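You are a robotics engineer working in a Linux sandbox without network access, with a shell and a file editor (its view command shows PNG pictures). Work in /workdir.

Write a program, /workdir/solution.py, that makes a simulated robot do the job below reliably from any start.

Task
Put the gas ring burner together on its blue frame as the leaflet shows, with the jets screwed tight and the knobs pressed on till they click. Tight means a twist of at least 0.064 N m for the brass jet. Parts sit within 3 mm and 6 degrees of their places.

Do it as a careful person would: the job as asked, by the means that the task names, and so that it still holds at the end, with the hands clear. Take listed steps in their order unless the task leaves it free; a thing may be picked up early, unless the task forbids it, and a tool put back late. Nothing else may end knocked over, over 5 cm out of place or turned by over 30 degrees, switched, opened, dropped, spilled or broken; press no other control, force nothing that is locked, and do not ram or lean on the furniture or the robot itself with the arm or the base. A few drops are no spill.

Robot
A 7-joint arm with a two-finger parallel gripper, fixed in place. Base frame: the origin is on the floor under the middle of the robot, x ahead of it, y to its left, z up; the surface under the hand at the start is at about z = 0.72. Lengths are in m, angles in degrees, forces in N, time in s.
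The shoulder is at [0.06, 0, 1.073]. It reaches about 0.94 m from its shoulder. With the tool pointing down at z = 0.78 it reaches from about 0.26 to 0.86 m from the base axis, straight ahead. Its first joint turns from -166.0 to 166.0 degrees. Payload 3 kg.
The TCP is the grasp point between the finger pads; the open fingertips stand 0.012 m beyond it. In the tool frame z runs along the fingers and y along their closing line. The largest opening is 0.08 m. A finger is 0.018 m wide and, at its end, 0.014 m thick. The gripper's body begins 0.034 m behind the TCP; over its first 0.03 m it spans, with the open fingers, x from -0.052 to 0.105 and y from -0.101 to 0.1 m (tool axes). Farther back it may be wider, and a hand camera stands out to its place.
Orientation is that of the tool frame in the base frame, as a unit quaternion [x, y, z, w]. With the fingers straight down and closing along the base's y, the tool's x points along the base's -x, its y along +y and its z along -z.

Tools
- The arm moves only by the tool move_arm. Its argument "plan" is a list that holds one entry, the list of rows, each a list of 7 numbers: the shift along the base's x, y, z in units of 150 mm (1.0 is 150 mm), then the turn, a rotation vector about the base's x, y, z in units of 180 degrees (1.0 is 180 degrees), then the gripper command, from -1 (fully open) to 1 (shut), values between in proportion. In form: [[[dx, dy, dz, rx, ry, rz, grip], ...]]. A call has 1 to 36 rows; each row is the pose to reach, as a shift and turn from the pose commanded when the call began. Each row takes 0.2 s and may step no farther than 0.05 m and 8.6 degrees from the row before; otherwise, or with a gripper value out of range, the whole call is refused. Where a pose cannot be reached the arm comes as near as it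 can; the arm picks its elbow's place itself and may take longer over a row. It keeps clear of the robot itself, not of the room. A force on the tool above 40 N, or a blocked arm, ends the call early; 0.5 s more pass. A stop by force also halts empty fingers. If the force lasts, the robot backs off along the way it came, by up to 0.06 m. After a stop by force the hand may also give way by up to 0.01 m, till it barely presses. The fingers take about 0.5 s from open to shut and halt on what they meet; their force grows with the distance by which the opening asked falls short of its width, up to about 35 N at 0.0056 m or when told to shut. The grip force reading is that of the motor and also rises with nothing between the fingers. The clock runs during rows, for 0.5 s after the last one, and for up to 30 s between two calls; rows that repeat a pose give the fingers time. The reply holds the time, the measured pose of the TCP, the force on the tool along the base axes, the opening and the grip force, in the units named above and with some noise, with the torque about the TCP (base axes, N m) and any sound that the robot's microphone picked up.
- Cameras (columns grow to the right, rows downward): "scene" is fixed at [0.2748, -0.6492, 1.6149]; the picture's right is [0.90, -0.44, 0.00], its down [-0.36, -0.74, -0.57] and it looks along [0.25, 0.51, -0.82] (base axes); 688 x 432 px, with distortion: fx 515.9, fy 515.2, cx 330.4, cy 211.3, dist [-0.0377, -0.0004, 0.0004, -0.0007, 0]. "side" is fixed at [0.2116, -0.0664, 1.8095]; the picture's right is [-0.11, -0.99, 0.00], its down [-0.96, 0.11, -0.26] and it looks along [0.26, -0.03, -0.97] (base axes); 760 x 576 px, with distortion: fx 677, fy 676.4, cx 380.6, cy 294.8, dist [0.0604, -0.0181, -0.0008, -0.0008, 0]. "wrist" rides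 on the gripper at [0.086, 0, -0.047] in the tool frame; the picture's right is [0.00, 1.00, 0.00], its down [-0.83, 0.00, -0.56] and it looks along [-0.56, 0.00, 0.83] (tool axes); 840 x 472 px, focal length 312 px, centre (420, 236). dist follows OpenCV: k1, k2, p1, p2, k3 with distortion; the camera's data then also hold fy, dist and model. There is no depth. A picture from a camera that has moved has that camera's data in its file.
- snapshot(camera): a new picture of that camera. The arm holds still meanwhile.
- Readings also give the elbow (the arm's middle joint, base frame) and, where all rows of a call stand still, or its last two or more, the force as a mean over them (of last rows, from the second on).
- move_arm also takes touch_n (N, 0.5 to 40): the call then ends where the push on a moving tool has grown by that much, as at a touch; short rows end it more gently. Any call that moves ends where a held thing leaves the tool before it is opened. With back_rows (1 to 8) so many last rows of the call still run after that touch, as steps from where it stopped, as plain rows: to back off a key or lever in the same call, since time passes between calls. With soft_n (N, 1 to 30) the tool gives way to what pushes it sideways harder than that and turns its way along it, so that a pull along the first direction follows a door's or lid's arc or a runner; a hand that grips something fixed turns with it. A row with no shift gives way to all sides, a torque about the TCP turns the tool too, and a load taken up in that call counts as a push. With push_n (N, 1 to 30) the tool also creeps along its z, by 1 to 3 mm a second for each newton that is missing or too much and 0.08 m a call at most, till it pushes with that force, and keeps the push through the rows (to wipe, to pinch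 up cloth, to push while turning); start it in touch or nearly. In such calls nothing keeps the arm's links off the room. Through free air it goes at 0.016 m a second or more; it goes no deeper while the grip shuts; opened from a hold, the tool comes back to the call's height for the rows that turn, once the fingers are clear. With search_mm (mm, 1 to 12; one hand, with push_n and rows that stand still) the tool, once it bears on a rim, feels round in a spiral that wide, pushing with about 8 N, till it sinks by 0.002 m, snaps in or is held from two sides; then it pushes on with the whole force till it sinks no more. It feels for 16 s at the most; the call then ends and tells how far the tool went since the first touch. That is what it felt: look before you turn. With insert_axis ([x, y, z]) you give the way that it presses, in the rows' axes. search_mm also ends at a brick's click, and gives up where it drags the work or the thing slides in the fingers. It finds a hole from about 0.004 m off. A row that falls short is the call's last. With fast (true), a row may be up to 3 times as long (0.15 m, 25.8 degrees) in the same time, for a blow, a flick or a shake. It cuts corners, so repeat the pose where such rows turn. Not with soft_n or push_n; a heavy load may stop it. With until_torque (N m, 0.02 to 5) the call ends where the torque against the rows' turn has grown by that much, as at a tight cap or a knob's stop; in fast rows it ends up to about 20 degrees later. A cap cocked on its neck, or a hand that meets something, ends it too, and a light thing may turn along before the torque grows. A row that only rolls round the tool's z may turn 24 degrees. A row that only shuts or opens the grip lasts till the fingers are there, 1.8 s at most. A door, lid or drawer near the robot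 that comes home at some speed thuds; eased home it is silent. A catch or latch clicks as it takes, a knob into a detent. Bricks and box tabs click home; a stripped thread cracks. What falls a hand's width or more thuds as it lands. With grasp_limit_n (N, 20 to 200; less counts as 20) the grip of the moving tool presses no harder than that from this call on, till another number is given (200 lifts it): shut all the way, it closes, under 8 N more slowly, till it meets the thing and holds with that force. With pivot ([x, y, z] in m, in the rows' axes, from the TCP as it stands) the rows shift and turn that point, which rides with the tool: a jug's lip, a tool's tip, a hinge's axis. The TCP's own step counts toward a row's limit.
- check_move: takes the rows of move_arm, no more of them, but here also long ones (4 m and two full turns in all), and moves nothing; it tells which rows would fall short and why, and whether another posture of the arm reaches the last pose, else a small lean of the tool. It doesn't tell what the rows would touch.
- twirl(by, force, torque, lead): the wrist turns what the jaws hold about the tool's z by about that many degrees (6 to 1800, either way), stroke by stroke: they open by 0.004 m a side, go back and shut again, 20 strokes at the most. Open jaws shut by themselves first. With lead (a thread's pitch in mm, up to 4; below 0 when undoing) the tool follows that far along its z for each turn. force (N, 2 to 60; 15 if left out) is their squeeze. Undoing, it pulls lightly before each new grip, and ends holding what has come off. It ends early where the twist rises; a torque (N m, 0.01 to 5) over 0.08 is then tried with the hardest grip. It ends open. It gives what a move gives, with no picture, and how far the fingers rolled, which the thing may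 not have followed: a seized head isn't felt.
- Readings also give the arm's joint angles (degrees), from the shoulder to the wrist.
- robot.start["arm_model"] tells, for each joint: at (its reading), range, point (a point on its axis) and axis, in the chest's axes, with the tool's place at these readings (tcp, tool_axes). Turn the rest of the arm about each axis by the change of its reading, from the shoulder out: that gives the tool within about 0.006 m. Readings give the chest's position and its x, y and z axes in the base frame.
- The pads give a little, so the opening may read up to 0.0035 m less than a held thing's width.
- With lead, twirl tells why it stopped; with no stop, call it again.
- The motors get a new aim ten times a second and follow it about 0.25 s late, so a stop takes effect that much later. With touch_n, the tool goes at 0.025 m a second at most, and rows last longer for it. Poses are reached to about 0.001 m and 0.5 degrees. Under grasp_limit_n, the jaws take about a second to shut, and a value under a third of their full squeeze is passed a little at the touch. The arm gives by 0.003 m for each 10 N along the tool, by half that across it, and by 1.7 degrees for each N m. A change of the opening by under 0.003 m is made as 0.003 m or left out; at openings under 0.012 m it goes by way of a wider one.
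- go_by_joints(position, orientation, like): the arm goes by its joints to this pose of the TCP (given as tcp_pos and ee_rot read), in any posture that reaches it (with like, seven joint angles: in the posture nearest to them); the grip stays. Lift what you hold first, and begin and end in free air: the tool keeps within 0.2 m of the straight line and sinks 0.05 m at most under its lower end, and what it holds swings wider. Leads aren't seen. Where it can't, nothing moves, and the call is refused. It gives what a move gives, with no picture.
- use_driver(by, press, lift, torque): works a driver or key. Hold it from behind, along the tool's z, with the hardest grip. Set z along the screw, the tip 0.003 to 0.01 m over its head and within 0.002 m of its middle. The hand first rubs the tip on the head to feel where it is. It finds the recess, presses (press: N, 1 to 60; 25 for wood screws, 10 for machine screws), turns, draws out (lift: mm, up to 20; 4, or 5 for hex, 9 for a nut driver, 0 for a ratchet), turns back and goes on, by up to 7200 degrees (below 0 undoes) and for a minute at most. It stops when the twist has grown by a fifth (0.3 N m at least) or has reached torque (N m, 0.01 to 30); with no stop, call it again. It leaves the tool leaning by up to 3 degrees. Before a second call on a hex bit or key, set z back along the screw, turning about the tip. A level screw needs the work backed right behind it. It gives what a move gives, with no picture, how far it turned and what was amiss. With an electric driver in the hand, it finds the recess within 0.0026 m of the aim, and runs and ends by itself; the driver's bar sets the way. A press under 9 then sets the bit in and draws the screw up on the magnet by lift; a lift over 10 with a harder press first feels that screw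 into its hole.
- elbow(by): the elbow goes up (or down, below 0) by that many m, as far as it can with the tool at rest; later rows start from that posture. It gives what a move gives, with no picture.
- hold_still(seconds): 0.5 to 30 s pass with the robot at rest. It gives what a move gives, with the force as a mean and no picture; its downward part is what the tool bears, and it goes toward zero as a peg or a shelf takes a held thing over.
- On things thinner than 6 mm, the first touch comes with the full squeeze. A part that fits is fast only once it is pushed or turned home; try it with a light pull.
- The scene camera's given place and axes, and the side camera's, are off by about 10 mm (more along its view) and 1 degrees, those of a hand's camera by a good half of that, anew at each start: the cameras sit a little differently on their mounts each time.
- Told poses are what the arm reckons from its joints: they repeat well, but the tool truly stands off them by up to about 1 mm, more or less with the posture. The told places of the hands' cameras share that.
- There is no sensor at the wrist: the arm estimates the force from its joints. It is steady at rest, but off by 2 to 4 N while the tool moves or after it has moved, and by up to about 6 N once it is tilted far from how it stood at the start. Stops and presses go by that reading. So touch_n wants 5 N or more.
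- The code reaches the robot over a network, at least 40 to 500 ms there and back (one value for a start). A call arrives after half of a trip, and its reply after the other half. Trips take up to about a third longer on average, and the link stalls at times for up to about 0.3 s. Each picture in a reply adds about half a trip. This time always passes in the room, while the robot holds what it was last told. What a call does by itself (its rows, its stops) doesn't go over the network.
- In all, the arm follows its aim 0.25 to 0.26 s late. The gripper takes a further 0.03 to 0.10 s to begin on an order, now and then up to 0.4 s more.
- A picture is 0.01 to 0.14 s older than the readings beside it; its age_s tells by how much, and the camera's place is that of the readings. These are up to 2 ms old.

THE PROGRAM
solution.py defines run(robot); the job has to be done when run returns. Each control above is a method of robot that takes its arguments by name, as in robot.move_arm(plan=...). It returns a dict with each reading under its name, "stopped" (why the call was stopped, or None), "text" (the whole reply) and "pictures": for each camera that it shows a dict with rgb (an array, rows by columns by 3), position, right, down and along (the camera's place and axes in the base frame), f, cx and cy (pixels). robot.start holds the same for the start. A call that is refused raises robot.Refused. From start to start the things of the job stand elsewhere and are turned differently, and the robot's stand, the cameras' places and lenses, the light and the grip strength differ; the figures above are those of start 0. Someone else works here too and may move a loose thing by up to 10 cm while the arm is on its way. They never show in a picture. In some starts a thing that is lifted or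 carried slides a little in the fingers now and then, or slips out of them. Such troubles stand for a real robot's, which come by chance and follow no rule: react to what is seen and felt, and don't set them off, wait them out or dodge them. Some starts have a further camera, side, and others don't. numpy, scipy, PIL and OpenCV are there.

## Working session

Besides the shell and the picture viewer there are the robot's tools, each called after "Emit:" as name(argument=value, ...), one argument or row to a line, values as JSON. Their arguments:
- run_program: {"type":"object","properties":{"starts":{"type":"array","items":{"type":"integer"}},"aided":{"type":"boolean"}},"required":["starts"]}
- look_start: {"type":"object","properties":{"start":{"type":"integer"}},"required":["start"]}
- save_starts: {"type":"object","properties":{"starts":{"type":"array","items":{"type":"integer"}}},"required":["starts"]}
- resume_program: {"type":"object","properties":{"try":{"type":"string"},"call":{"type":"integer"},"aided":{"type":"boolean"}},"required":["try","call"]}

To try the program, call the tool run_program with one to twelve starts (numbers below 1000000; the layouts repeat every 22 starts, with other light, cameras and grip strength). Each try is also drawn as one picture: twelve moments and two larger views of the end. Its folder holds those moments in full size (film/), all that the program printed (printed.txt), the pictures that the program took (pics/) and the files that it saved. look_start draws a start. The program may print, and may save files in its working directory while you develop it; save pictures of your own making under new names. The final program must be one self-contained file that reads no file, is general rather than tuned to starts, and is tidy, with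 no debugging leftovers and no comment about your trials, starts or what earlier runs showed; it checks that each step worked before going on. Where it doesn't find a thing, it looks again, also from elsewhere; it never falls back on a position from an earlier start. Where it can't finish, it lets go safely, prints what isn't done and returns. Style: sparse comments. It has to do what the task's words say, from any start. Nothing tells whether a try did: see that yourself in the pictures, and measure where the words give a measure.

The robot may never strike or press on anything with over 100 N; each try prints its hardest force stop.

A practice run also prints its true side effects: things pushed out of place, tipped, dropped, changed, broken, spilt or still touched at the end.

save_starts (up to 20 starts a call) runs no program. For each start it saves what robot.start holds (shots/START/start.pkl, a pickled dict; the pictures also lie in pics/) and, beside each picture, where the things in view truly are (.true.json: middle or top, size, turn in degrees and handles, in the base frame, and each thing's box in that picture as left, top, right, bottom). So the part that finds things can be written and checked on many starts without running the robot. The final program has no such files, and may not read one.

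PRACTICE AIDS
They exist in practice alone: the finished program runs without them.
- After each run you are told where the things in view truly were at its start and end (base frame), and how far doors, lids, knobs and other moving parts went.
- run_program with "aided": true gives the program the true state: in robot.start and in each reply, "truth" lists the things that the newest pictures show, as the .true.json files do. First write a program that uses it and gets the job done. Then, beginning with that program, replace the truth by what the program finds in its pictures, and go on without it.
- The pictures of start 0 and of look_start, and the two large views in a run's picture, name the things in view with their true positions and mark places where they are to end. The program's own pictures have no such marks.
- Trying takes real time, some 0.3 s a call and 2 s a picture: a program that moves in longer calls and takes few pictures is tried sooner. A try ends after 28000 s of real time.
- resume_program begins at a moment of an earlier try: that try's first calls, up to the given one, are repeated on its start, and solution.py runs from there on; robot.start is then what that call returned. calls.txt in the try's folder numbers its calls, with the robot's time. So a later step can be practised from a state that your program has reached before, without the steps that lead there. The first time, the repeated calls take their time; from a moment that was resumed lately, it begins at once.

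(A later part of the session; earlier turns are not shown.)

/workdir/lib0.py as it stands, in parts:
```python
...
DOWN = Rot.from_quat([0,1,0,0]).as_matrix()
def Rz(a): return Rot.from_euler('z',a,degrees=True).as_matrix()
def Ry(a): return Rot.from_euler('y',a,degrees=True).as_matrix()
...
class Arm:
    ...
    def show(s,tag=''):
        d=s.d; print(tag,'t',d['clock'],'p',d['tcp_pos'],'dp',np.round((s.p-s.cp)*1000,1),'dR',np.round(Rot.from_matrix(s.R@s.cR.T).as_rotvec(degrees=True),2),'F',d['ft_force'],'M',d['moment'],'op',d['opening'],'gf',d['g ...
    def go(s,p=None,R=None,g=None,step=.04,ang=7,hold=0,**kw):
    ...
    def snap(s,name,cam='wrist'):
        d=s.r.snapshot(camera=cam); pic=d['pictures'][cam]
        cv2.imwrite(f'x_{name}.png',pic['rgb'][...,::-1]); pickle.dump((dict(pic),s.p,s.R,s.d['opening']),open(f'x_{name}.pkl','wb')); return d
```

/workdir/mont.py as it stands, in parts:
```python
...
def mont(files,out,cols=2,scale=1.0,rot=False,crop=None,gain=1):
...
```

View /workdir/v/a.png

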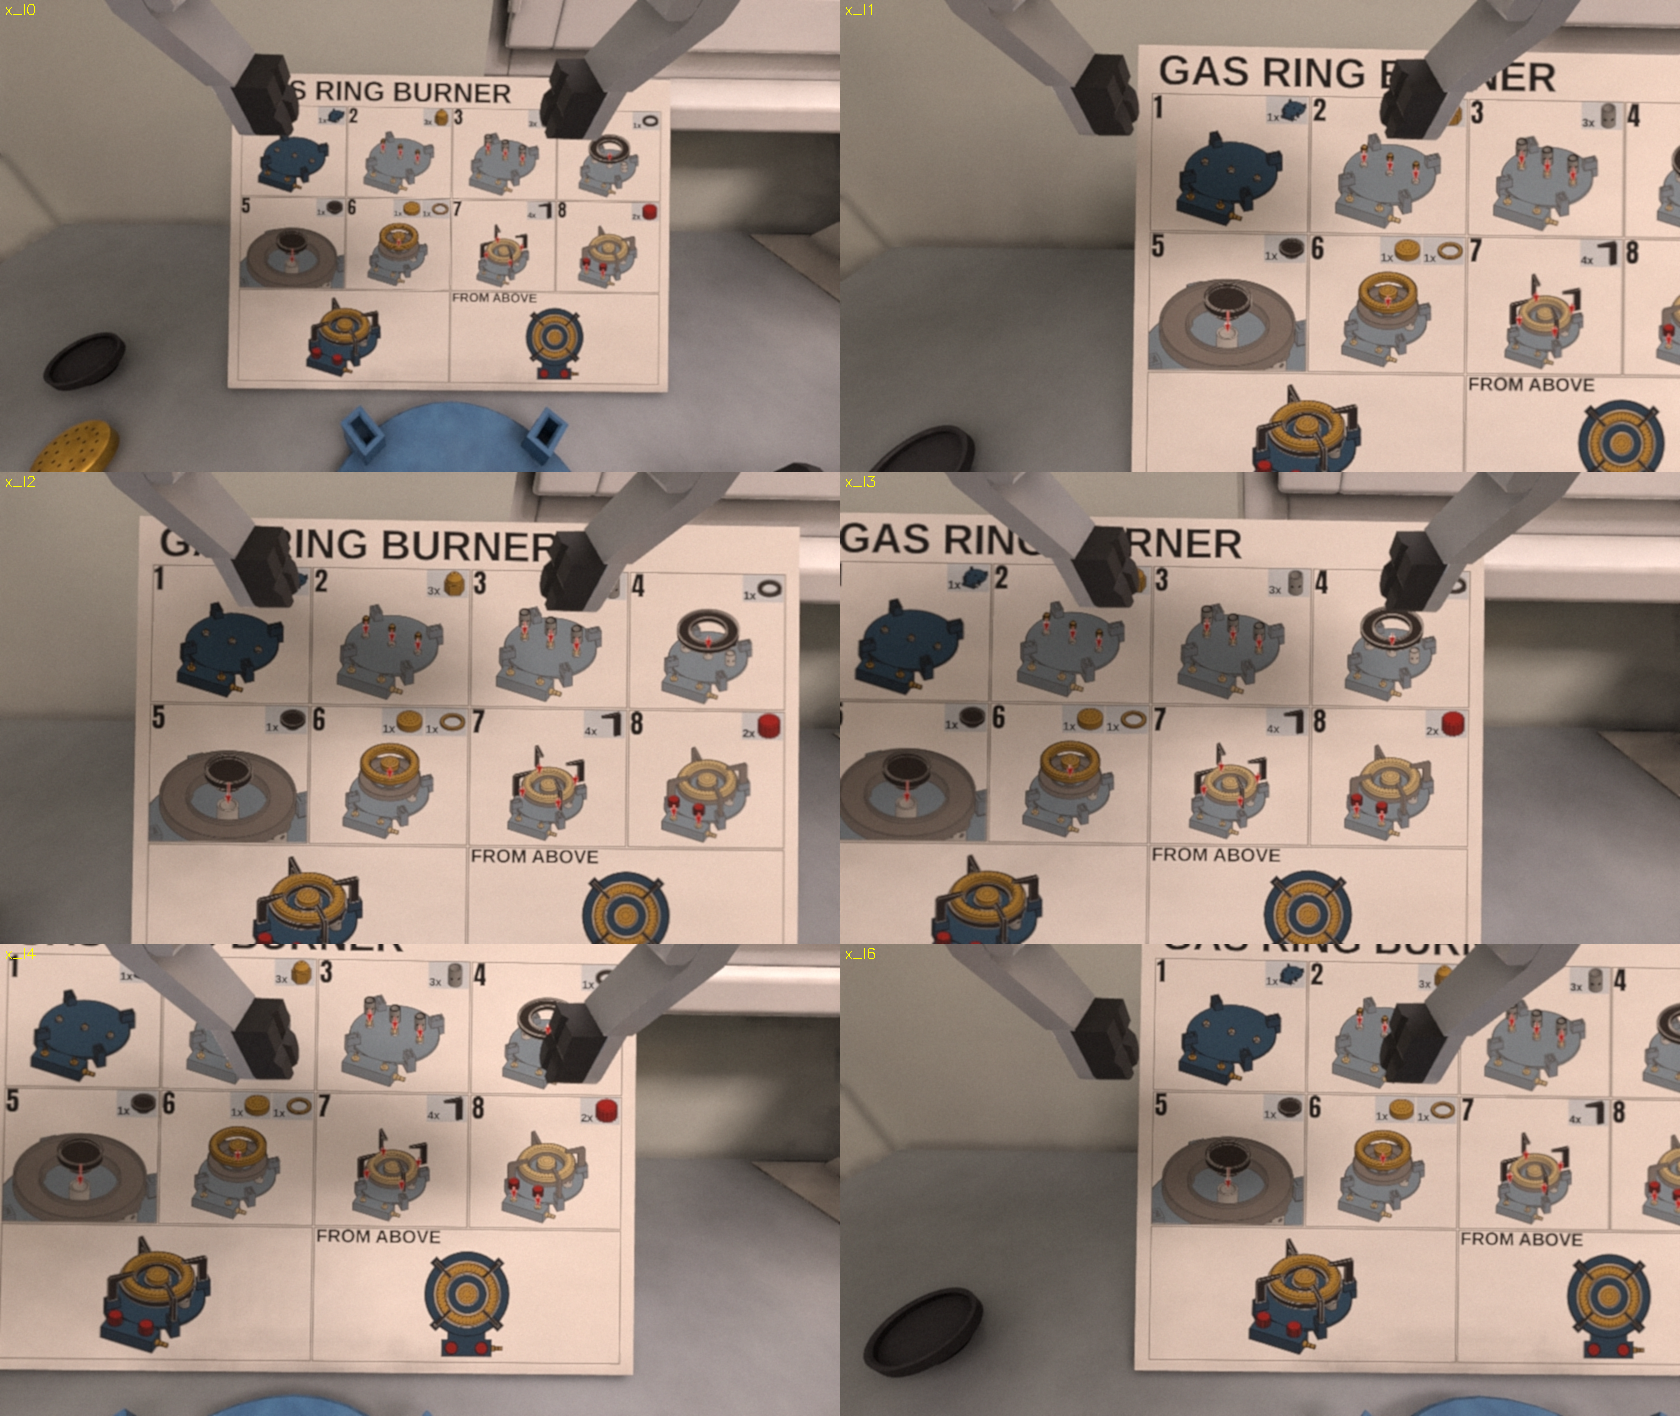

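View /workdir/v/b.png

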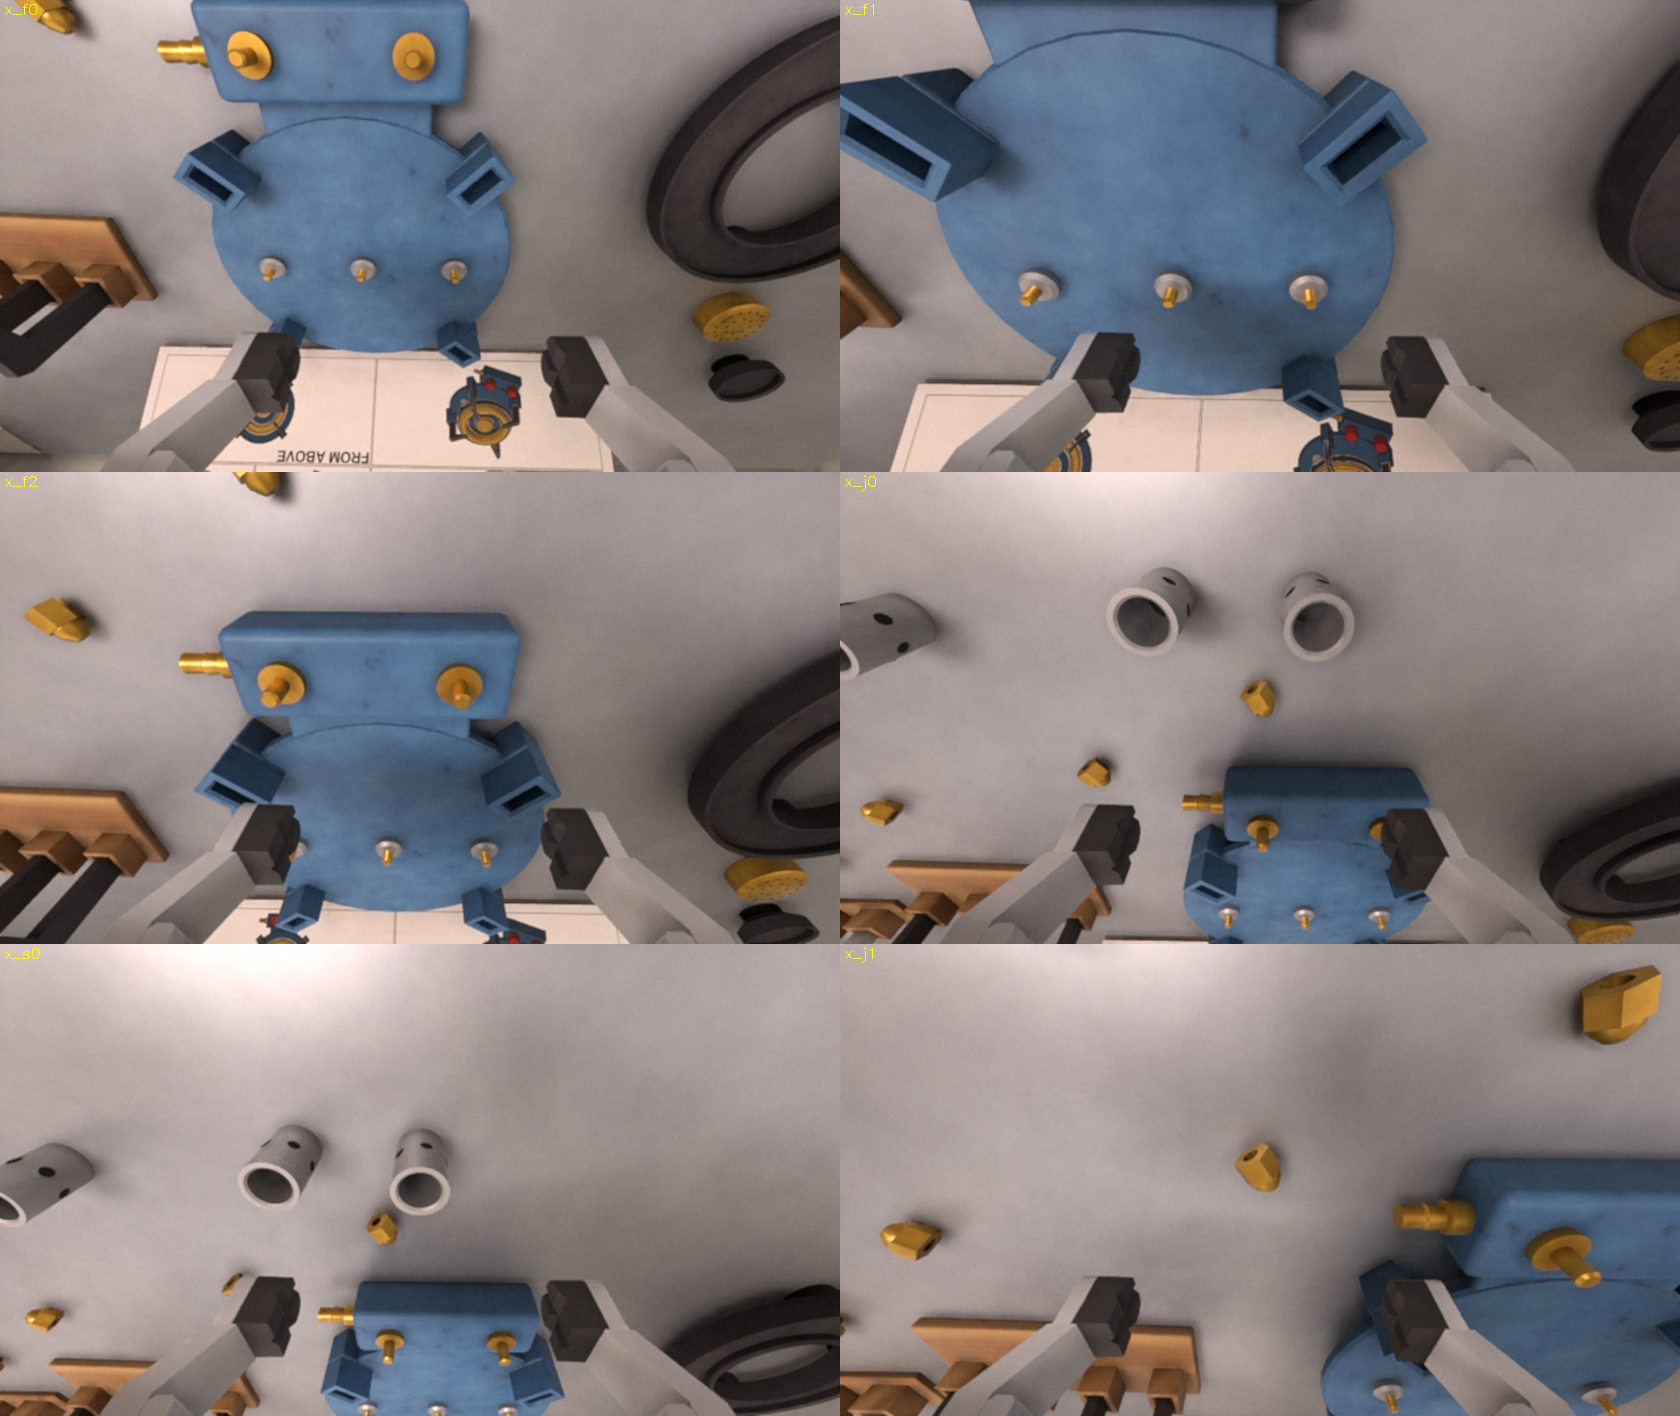

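View /workdir/v/c.png

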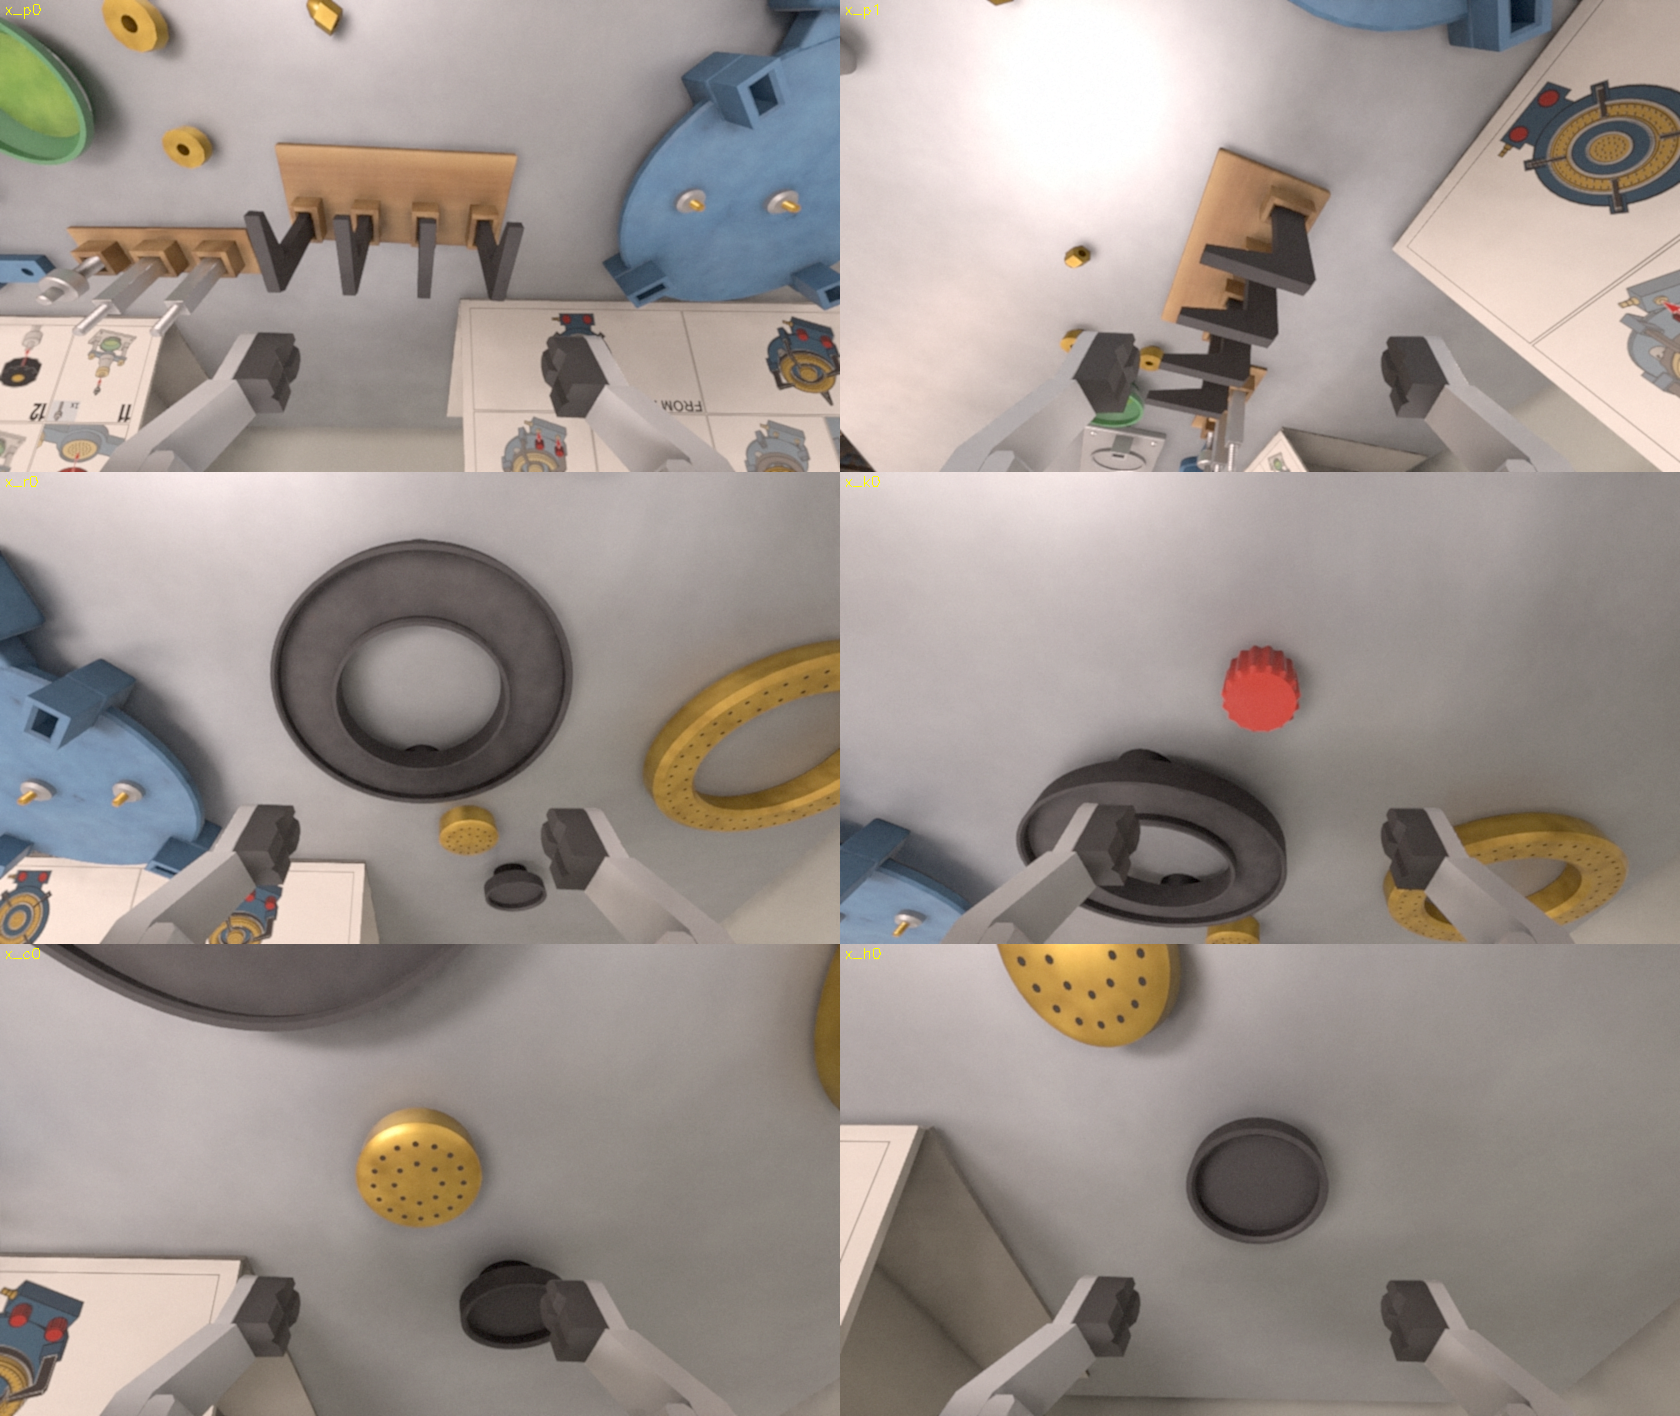

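```bash
cd /workdir/runs/003_start0; python3 - <<'E'
import cv2,sys,numpy as np
sys.path.insert(0,'/workdir')
from mont import mont
def c(f,x,y,w,h,g=1,r=False):
    im=cv2.imread(f)[y:y+h,x:x+w]
    if r: im=im[::-1,::-1]
    im=cv2.resize(im,(560,int(560*h/w)),interpolation=cv2.INTER_CUBIC)
    return (255*(im/255.)**(1/g)).astype(np.uint8)
mont([c('x_j1.png',710,10,120,100),c('x_j1.png',660,260,120,100),c('x_f1.png',420,240,120,100),c('x_j1.png',200,315,132,110,1.8),c('x_j1.png',520,315,132,110,1.8),c('x_f1.png',450,60,180,150,1.5),c('x_f2.png',230,150,108,90),c('x_f2.png',410,160,108,90),c('x_j0.png',250,80,144,120)],'/workdir/v/a.png',3)
mont([c('x_l4.png',220,45,130,130,1,True),c('x_l4.png',620,45,130,130,1,True),c('x_l4.png',215,180,150,150,1,True),c('x_l2.png',50,230,150,150,1,True),c('x_l2.png',530,90,160,160,1,True),c('x_l2.png',370,90,160,160,1,True)],'/workdir/v/b.png',3)
E
```

```text
(no output)
```

View /workdir/v/a.png

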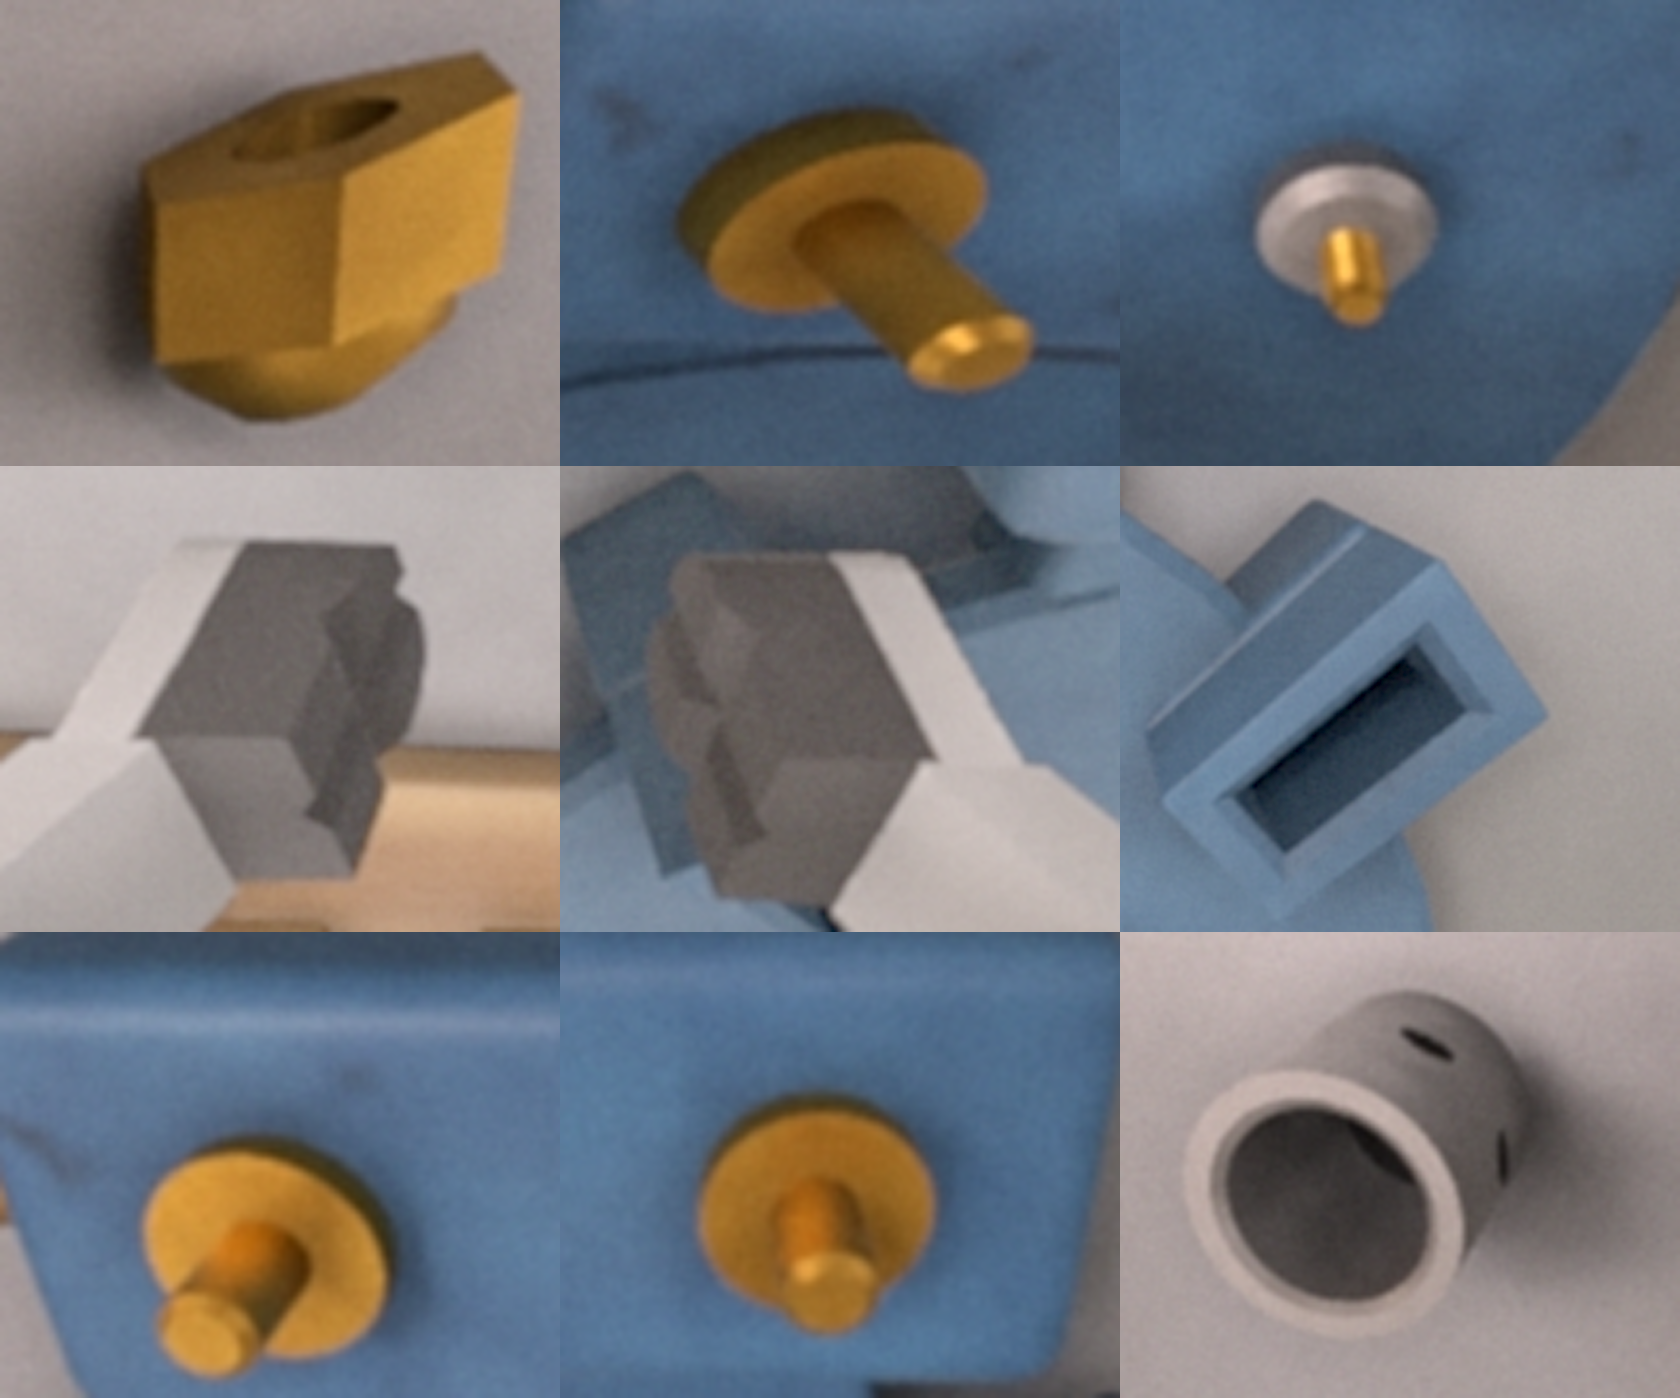

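View /workdir/v/b.png

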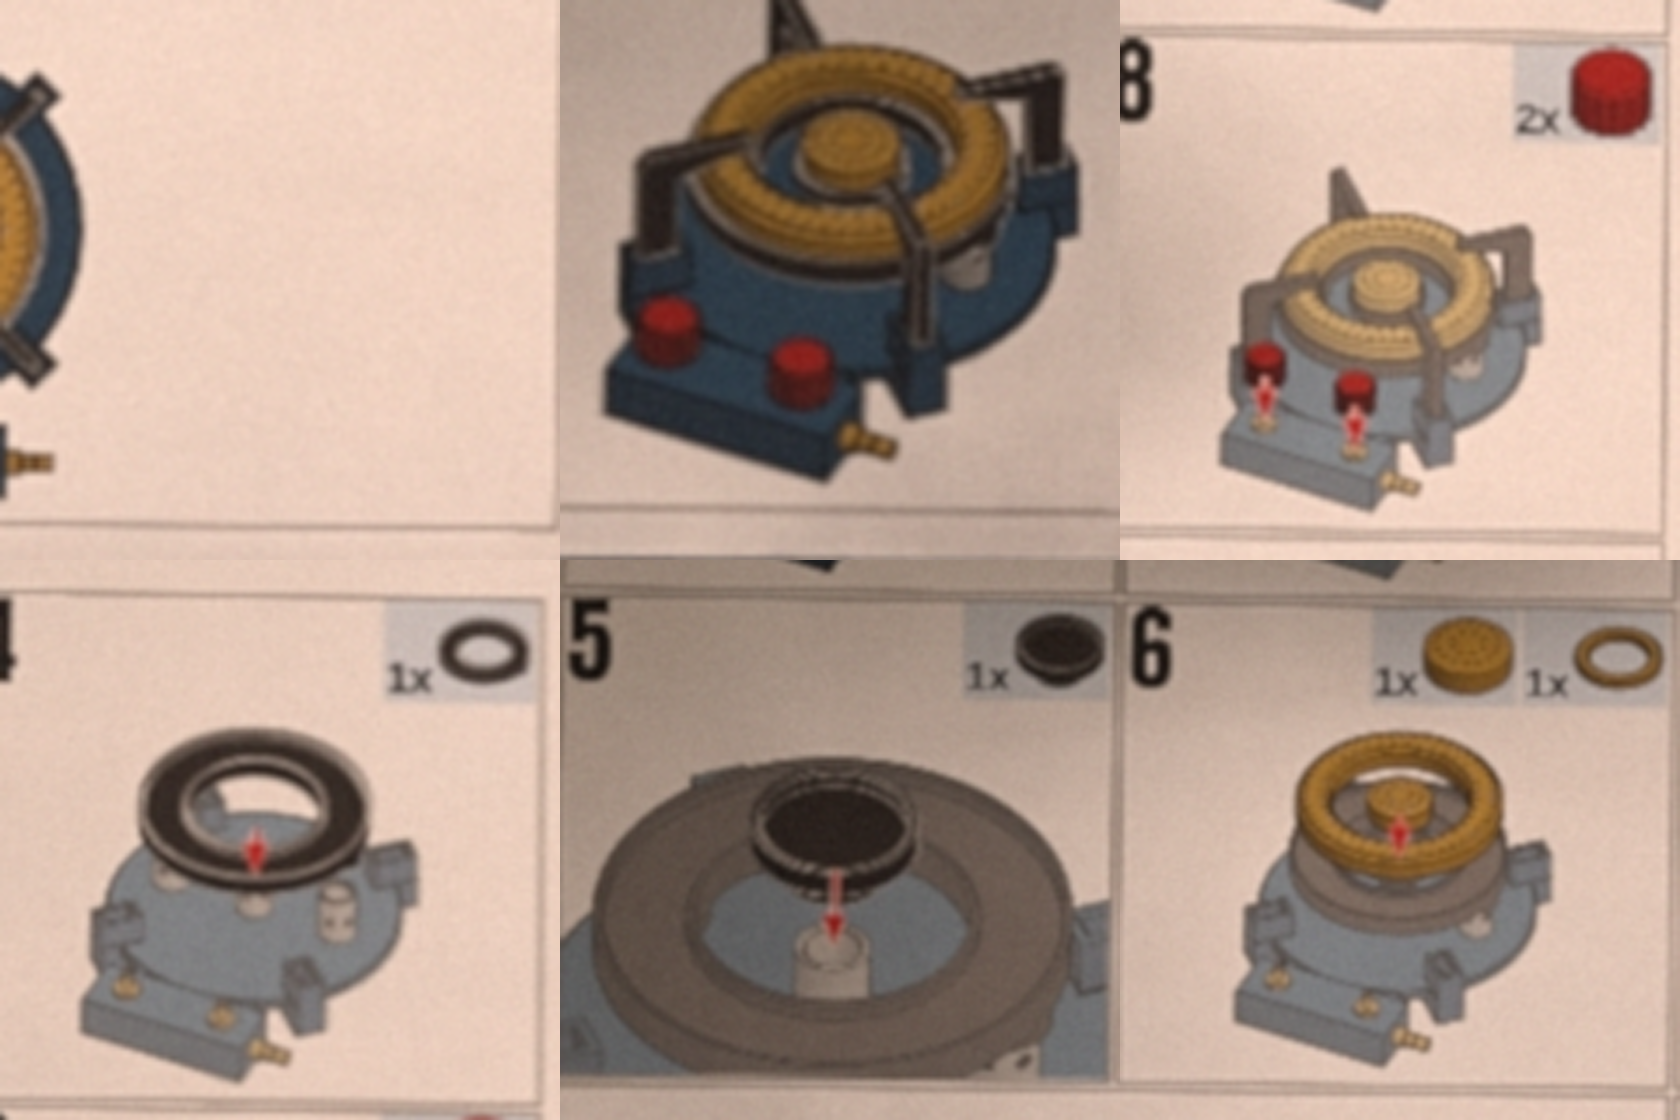

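```bash
cd /workdir; cat > e2.py <<'E'
def run(robot):
    a=Arm(robot)
    sc=robot.start['pictures']['scene']
    P=np.array([.42,-.42,.9])
    a.go(P,DOWN,g=.5)
    for t in [0,15,25,35,45,55,65,-10,-20,-30,-45]:
        # positive t: camera side up
        R=Rz(-135)@DOWN@Ry(t)
        a.go([P[0],P[1],.82],R); 
        low=0.72+max(0.012,(.105*np.sin(np.radians(-t))-.034*np.cos(np.radians(t))) if t<0 else (.06*np.sin(np.radians(t))-.034*np.cos(np.radians(t))))+.025
        a.go([P[0],P[1],low]); a.show(f'pre{t}')
        a.go([P[0],P[1],.715],step=.003,touch_n=6); a.show(f'tilt{t}')
        print('  camera z',(a.p+a.R@np.array([.086,0,-.047]))[2])
        a.go(a.p+[0,0,.06])
    a.go([.4,-.1,1.0],DOWN)
    c=np.array(sc['position'])+.5*np.array(sc['along'])
    print(c)
    for y in (0,60,120,-60):
        a.go(c-[0,0,.05],Rz(y)@DOWN); a.show('show'); a.snap(f'hand{y}','scene')
E
cat lib0.py e2.py > solution.py
```

```text
(no output)
```

Emit:
run_program(
  starts=[6],
)

```text
start 6: the program ran to its end; ended at 105 s after 54 calls; force stops 0; side effects: none; picture: runs/004_start6/film.png
truly, at the start (base frame, m): air sleeve middle [0.424, -0.179, 0.738], turned -111.0 degrees; air sleeve middle [0.59, -0.237, 0.738], turned -166.0 degrees; air sleeve middle [0.537, -0.227, 0.738], turned 78.0 degrees; outer burner ring middle [0.503, 0.193, 0.732], turned -59.0 degrees; inner burner head middle [0.669, 0.097, 0.732], turned -75.0 degrees; large brass crown middle [0.801, 0.326, 0.728], turned -174.0 degrees; small brass crown middle [0.828, 0.197, 0.728], turned 174.0 degrees; pan support middle [0.662, -0.287, 0.768], turned 2.0 degrees; pan support middle [0.664, -0.331, 0.768], turned 2.0 degrees; pan support middle [0.665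, -0.375, 0.768], turned 2.0 degrees; pan support middle [0.667, -0.419, 0.768], turned 2.0 degrees; brass jet middle [0.761, -0.336, 0.727], turned 69.0 degrees; brass jet middle [0.431, -0.051, 0.727], turned -53.0 degrees; brass jet middle [0.576, -0.288, 0.727], turned -173.0 degrees; red valve knob middle [0.593, 0.44, 0.731], turned 70.0 degrees; red valve knob middle [0.503, 0.394, 0.731], turned -168.0 degrees
truly, at the end (base frame, m): air sleeve middle [0.424, -0.179, 0.738], turned -111.0 degrees; air sleeve middle [0.59, -0.237, 0.738], turned -166.0 degrees; air sleeve middle [0.537, -0.227, 0.738], turned 78.0 degrees; outer burner ring middle [0.503, 0.193, 0.732], turned -59.0 degrees; inner burner head middle [0.669, 0.097, 0.732], turned -75.0 degrees; large brass crown middle [0.801, 0.326, 0.728], turned -174.0 degrees; small brass crown middle [0.828, 0.197, 0.728], turned 174.0 degrees; pan support middle [0.662, -0.287, 0.768], turned 2.0 degrees; pan support middle [0.664, -0.331, 0.768], turned 2.0 degrees; pan support middle [0.665, -0.375, 0.768], turned 2.0 degrees; pan support middle [0.667, -0.419, 0.768], turned 2.0 degrees; brass jet middle [0.761, -0.336, 0.727], turned 69.0 degrees; brass jet middle [0.431, -0.051, 0.727], turned -53.0 degrees; brass jet middle [0.576, -0.288, 0.727], turned -173.0 degrees; red valve knob middle [0.593, 0.44, 0.731], turned 70.0 degrees; red valve knob middle [0.503, 0.394, 0.731], turned -168.0 degrees
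94, -0.4198, 0.7565] dp [-0.6  0.2 -0.5] dR [ 0.25  0.03 -0.29] F [0.1, 0.2, -0.4] M [0.01, -0.03, -0.08] op 0.0203 gf 0.0 q [-8.0, 42.6, -35.2, 123.5, 8.6, 23.3, 91.1] stop None
tilt-20 t 69.0 p [0.42, -0.4199, 0.7349] dp [0. 0. 0.] dR [0. 0. 0.] F [1.0, 1.7, 1.4] M [-0.03, 0.14, 0.06] op 0.0203 gf 0.0 q [-9.5, 45.6, -33.3, 122.1, 9.8, 21.5, 91.0] stop stopped in row 9: the force on the tool changed by as much as was asked; the commanded pose now lies on the row's line, as far along as the tool got
  camera z 0.7499305936205348
pre-30 t 72.8 p [0.4193, -0.4196, 0.7679] dp [-0.7  0.4 -0.2] dR [-0.1   0.2  -0.07] F [0.6, 2.1, 0.4] M [0.05, -0.13, 0.02] op 0.0203 gf 0.1 q [2.9, 47.3, -44.1, 123.3, 3.1, 26.2, 99.9] stop None
tilt-30 t 76.3 p [0.4205, -0.4193, 0.7351] dp [0. 0. 0.] dR [0. 0. 0.] F [0.5, 0.7, 0.9] M [-0.1, -0.28, -0.05] op 0.0203 gf 0.1 q [0.5, 51.5, -41.0, 121.2, 4.7, 23.9, 100.3] stop stopped in row 13: the force on the tool changed by as much as was asked; the commanded pose now lies on the row's line, as far along as the tool got
  camera z 0.7326679098431486
pre-45 t 80.3 p [0.4188, -0.4201, 0.795] dp [-1.2 -0.1 -0.2] dR [-0.2  -0.01  0.02] F [1.0, 2.4, 1.1] M [-0.09, -0.09, 0.04] op 0.0203 gf 0.0 q [18.5, 58.4, -56.4, 122.0, 4.9, 33.6, 103.6] stop None
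tilt-45 t 84.5 p [0.4195, -0.4208, 0.7528] dp [0. 0. 0.] dR [0. 0. 0.] F [0.9, 2.5, 0.7] M [-0.15, -0.03, 0.09] op 0.0203 gf 0.1 q [16.8, 64.6, -53.3, 119.2, 10.7, 31.6, 102.3] stop stopped in row 16: the force on the tool changed by as much as was asked; the commanded pose now lies on the row's line, as far along as the tool got
  camera z 0.7251836716234524
[0.3691 0.2231 1.2351]
show t 93.9 p [0.3684, 0.2242, 1.185] dp [-0.7  1.1 -0.1] dR [-0.34 -0.11 -0.23] F [1.6, 0.7, -1.8] M [-0.04, 0.09, -0.05] op 0.0203 gf 0.0 q [128.6, 72.9, -131.5, 128.0, 48.7, 108.4, -12.8] stop None
show t 97.2 p [0.3683, 0.2237, 1.1856] dp [-0.8  0.6  0.5] dR [0.04 0.16 0.16] F [-0.4, 0.9, -0.9] M [-0.06, -0.15, 0.05] op 0.0203 gf 0.1 q [129.5, 71.5, -131.5, 128.1, 48.1, 107.5, -72.5] stop None
show t 100.5 p [0.3693, 0.2238, 1.185] dp [ 0.2  0.7 -0.1] dR [-0.06 -0.1   0.16] F [2.8, 2.4, -0.3] M [-0.43, 0.21, -0.09] op 0.0203 gf 0.1 q [128.6, 72.5, -131.5, 128.0, 48.7, 108.2, -133.2] stop None
show t 104.3 p [0.3688, 0.224, 1.1851] dp [-0.3  0.9  0. ] dR [ 1.1000e-01 -7.0000e-02 -1.0367e+02] F [0.3, 1.3, -1.8] M [0.04, -0.22, 0.02] op 0.0203 gf 0.1 q [129.5, 71.7, -131.5, 128.2, 48.3, 107.4, -208.7] stop None
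```

```bash
cd /workdir; ls runs; cut -c1-330 runs/*start6/printed.txt
```

```text
003_start0
004_start6
pre0 t 7.7 p [0.4199, -0.4204, 0.7568] dp [-0.1 -0.4 -0.2] dR [ 0.04 -0.11  0.03] F [0.1, 0.4, -0.4] M [-0.06, -0.04, -0.05] op 0.0203 gf 0.1 q [-30.1, 35.9, -17.0, 122.9, 24.8, 24.5, 68.2] stop None
tilt0 t 10.7 p [0.4203, -0.4199, 0.7326] dp [0. 0. 0.] dR [0. 0. 0.] F [0.5, 0.8, 1.5] M [-0.03, -0.05, -0.04] op 0.0202 gf 0.1 q [-31.4, 39.3, -15.2, 121.5, 26.4, 22.3, 67.1] stop stopped in row 10: the force on the tool changed by as much as was asked; the commanded pose now lies on the row's line, as far along as the tool got
  camera z 0.7797587600178317
pre15 t 15.0 p [0.4198, -0.4201, 0.7568] dp [-0.2 -0.1 -0.2] dR [-0.18  0.12  0.06] F [0.5, 0.2, 0.6] M [-0.01, 0.1, 0.0] op 0.0203 gf 0.0 q [-41.6, 35.4, -9.0, 120.1, 39.6, 32.4, 50.8] stop None
tilt15 t 17.9 p [0.4203, -0.4202, 0.7345] dp [0. 0. 0.] dR [0. 0. 0.] F [-0.3, 1.7, 0.0] M [0.01, -0.08, -0.02] op 0.0203 gf 0.0 q [-42.3, 38.6, -7.8, 118.6, 41.2, 30.7, 49.2] stop stopped in row 10: the force on the tool changed by as much as was asked; the commanded pose now lies on the row's line, as far along as the tool got
  camera z 0.8018941329056077
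pre25 t 21.6 p [0.4199, -0.4203, 0.7566] dp [-0.1 -0.3 -0.4] dR [ 0.25 -0.05  0.23] F [1.0, 0.7, -0.3] M [0.06, -0.04, 0.08] op 0.0203 gf 0.2 q [-47.4, 36.5, -6.3, 117.2, 47.4, 40.8, 41.8] stop None
tilt25 t 24.5 p [0.4199, -0.4202, 0.735] dp [0. 0. 0.] dR [0. 0. 0.] F [0.0, 0.4, -0.4] M [0.2, -0.09, -0.02] op 0.0203 gf 0.1 q [-47.9, 39.5, -5.6, 115.9, 48.8, 39.3, 40.2] stop stopped in row 10: the force on the tool changed by as much as was asked; the commanded pose now lies on the row's line, as far along as the tool got
  camera z 0.8141533560254867
pre35 t 28.4 p [0.4197, -0.4197, 0.7572] dp [-0.3  0.3  0.2] dR [ 0.18  0.09 -0.31] F [0.8, 0.6, -0.7] M [0.06, 0.0, -0.01] op 0.0203 gf 0.0 q [-52.1, 38.3, -4.9, 114.4, 52.8, 49.5, 35.9] stop None
tilt35 t 31.1 p [0.4194, -0.4201, 0.7352] dp [0. 0. 0.] dR [0. 0. 0.] F [0.0, 0.8, 2.1] M [-0.06, 0.09, 0.1] op 0.0202 gf 0.0 q [-52.4, 41.3, -4.4, 113.0, 53.9, 48.2, 34.5] stop stopped in row 9: the force on the tool changed by as much as was asked; the commanded pose now lies on the row's line, as far along as the tool got
  camera z 0.8229706427528876
pre45 t 35.1 p [0.4203, -0.42, 0.7638] dp [0.3 0.  0.4] dR [-0.13 -0.25  0.08] F [-0.3, -1.5, -0.1] M [0.25, -0.07, 0.16] op 0.0203 gf 0.0 q [-56.6, 40.3, -3.9, 111.2, 56.4, 59.4, 31.4] stop None
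tilt45 t 38.4 p [0.42, -0.4196, 0.7352] dp [0. 0. 0.] dR [0. 0. 0.] F [-0.5, 0.6, 0.4] M [0.04, -0.08, 0.11] op 0.0204 gf 0.5 q [-56.8, 44.2, -3.4, 109.3, 57.4, 58.1, 29.7] stop stopped in row 12: the force on the tool changed by as much as was asked; the commanded pose now lies on the row's line, as far along as the tool got
  camera z 0.8292562990244594
pre55 t 42.2 p [0.4199, -0.4203, 0.7745] dp [-0.1 -0.3 -0.1] dR [ 0.01 -0.01 -0.2 ] F [-1.4, -0.1, -0.1] M [0.05, -0.25, -0.05] op 0.0203 gf 0.0 q [-60.7, 42.6, -2.9, 108.0, 58.8, 69.3, 29.4] stop None
tilt55 t 46.0 p [0.4203, -0.4204, 0.7365] dp [0. 0. 0.] dR [0. 0. 0.] F [-0.4, -0.3, -1.1] M [0.19, -0.16, 0.09] op 0.0203 gf 0.0 q [-60.8, 47.8, -2.5, 105.2, 59.8, 67.6, 27.4] stop stopped in row 15: the force on the tool changed by as much as was asked; the commanded pose now lies on the row's line, as far along as the tool go
  camera z 0.8338731739548535
pre65 t 50.0 p [0.42, -0.4198, 0.7855] dp [0.  0.2 0.5] dR [ 0.16 -0.25  0.23] F [-2.4, -1.3, -0.2] M [0.16, -0.16, -0.01] op 0.0203 gf 0.1 q [-64.8, 45.9, -1.6, 104.2, 60.6, 79.4, 27.9] stop None
tilt65 t 53.8 p [0.42, -0.4203, 0.7486] dp [0. 0. 0.] dR [0. 0. 0.] F [-0.7, -0.5, -0.9] M [0.07, -0.23, -0.02] op 0.0203 gf 0.0 q [-64.8, 50.9, -1.4, 101.2, 61.0, 78.0, 26.2] stop stopped in row 15: the force on the tool changed by as much as was asked; the commanded pose now lies on the row's line, as far along as the tool got
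  camera z 0.8463948338450153
pre-10 t 59.5 p [0.4197, -0.4201, 0.7563] dp [-0.3 -0.1 -0.7] dR [0.05 0.34 0.22] F [0.0, 0.5, 0.8] M [0.0, -0.07, 0.13] op 0.0203 gf 0.1 q [-18.7, 38.4, -26.4, 123.7, 15.5, 22.7, 80.3] stop None
tilt-10 t 62.4 p [0.42, -0.42, 0.7339] dp [0. 0. 0.] dR [0. 0. 0.] F [1.1, 2.1, 0.7] M [-0.12, 0.11, -0.09] op 0.0203 gf 0.1 q [-20.2, 41.6, -24.5, 122.4, 16.9, 20.7, 79.6] stop stopped in row 10: the force on the tool changed by as much as was asked; the commanded pose now lies on the row's line, as far along as the tool got
  camera z 0.7650862346070763
pre-20 t 66.3 p [0.4194, -0.4198, 0.7565] dp [-0.6  0.2 -0.5] dR [ 0.25  0.03 -0.29] F [0.1, 0.2, -0.4] M [0.01, -0.03, -0.08] op 0.0203 gf 0.0 q [-8.0, 42.6, -35.2, 123.5, 8.6, 23.3, 91.1] stop None
tilt-20 t 69.0 p [0.42, -0.4199, 0.7349] dp [0. 0. 0.] dR [0. 0. 0.] F [1.0, 1.7, 1.4] M [-0.03, 0.14, 0.06] op 0.0203 gf 0.0 q [-9.5, 45.6, -33.3, 122.1, 9.8, 21.5, 91.0] stop stopped in row 9: the force on the tool changed by as much as was asked; the commanded pose now lies on the row's line, as far along as the tool got
  camera z 0.7499305936205348
pre-30 t 72.8 p [0.4193, -0.4196, 0.7679] dp [-0.7  0.4 -0.2] dR [-0.1   0.2  -0.07] F [0.6, 2.1, 0.4] M [0.05, -0.13, 0.02] op 0.0203 gf 0.1 q [2.9, 47.3, -44.1, 123.3, 3.1, 26.2, 99.9] stop None
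tilt-30 t 76.3 p [0.4205, -0.4193, 0.7351] dp [0. 0. 0.] dR [0. 0. 0.] F [0.5, 0.7, 0.9] M [-0.1, -0.28, -0.05] op 0.0203 gf 0.1 q [0.5, 51.5, -41.0, 121.2, 4.7, 23.9, 100.3] stop stopped in row 13: the force on the tool changed by as much as was asked; the commanded pose now lies on the row's line, as far along as the tool got
  camera z 0.7326679098431486
pre-45 t 80.3 p [0.4188, -0.4201, 0.795] dp [-1.2 -0.1 -0.2] dR [-0.2  -0.01  0.02] F [1.0, 2.4, 1.1] M [-0.09, -0.09, 0.04] op 0.0203 gf 0.0 q [18.5, 58.4, -56.4, 122.0, 4.9, 33.6, 103.6] stop None
tilt-45 t 84.5 p [0.4195, -0.4208, 0.7528] dp [0. 0. 0.] dR [0. 0. 0.] F [0.9, 2.5, 0.7] M [-0.15, -0.03, 0.09] op 0.0203 gf 0.1 q [16.8, 64.6, -53.3, 119.2, 10.7, 31.6, 102.3] stop stopped in row 16: the force on the tool changed by as much as was asked; the commanded pose now lies on the row's line, as far along as the tool go
  camera z 0.7251836716234524
[0.3691 0.2231 1.2351]
show t 93.9 p [0.3684, 0.2242, 1.185] dp [-0.7  1.1 -0.1] dR [-0.34 -0.11 -0.23] F [1.6, 0.7, -1.8] M [-0.04, 0.09, -0.05] op 0.0203 gf 0.0 q [128.6, 72.9, -131.5, 128.0, 48.7, 108.4, -12.8] stop None
show t 97.2 p [0.3683, 0.2237, 1.1856] dp [-0.8  0.6  0.5] dR [0.04 0.16 0.16] F [-0.4, 0.9, -0.9] M [-0.06, -0.15, 0.05] op 0.0203 gf 0.1 q [129.5, 71.5, -131.5, 128.1, 48.1, 107.5, -72.5] stop None
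show t 100.5 p [0.3693, 0.2238, 1.185] dp [ 0.2  0.7 -0.1] dR [-0.06 -0.1   0.16] F [2.8, 2.4, -0.3] M [-0.43, 0.21, -0.09] op 0.0203 gf 0.1 q [128.6, 72.5, -131.5, 128.0, 48.7, 108.2, -133.2] stop None
show t 104.3 p [0.3688, 0.224, 1.1851] dp [-0.3  0.9  0. ] dR [ 1.1000e-01 -7.0000e-02 -1.0367e+02] F [0.3, 1.3, -1.8] M [0.04, -0.22, 0.02] op 0.0203 gf 0.1 q [129.5, 71.7, -131.5, 128.2, 48.3, 107.4, -208.7] stop None
```

```bash
cd /workdir/runs/004_start6; python3 ../../mont.py x_hand0.png x_hand60.png x_hand120.png -c 2 -s 1.2 -g 1.3 -o /workdir/v/a.png; cd /workdir; python3 mont.py shots/{0,2,5,7,9,11}/pics/000_scene.png --crop 0 0 360 260 -s 1.6 -c 3 -o v/b.png
```

```text
(no output)
```

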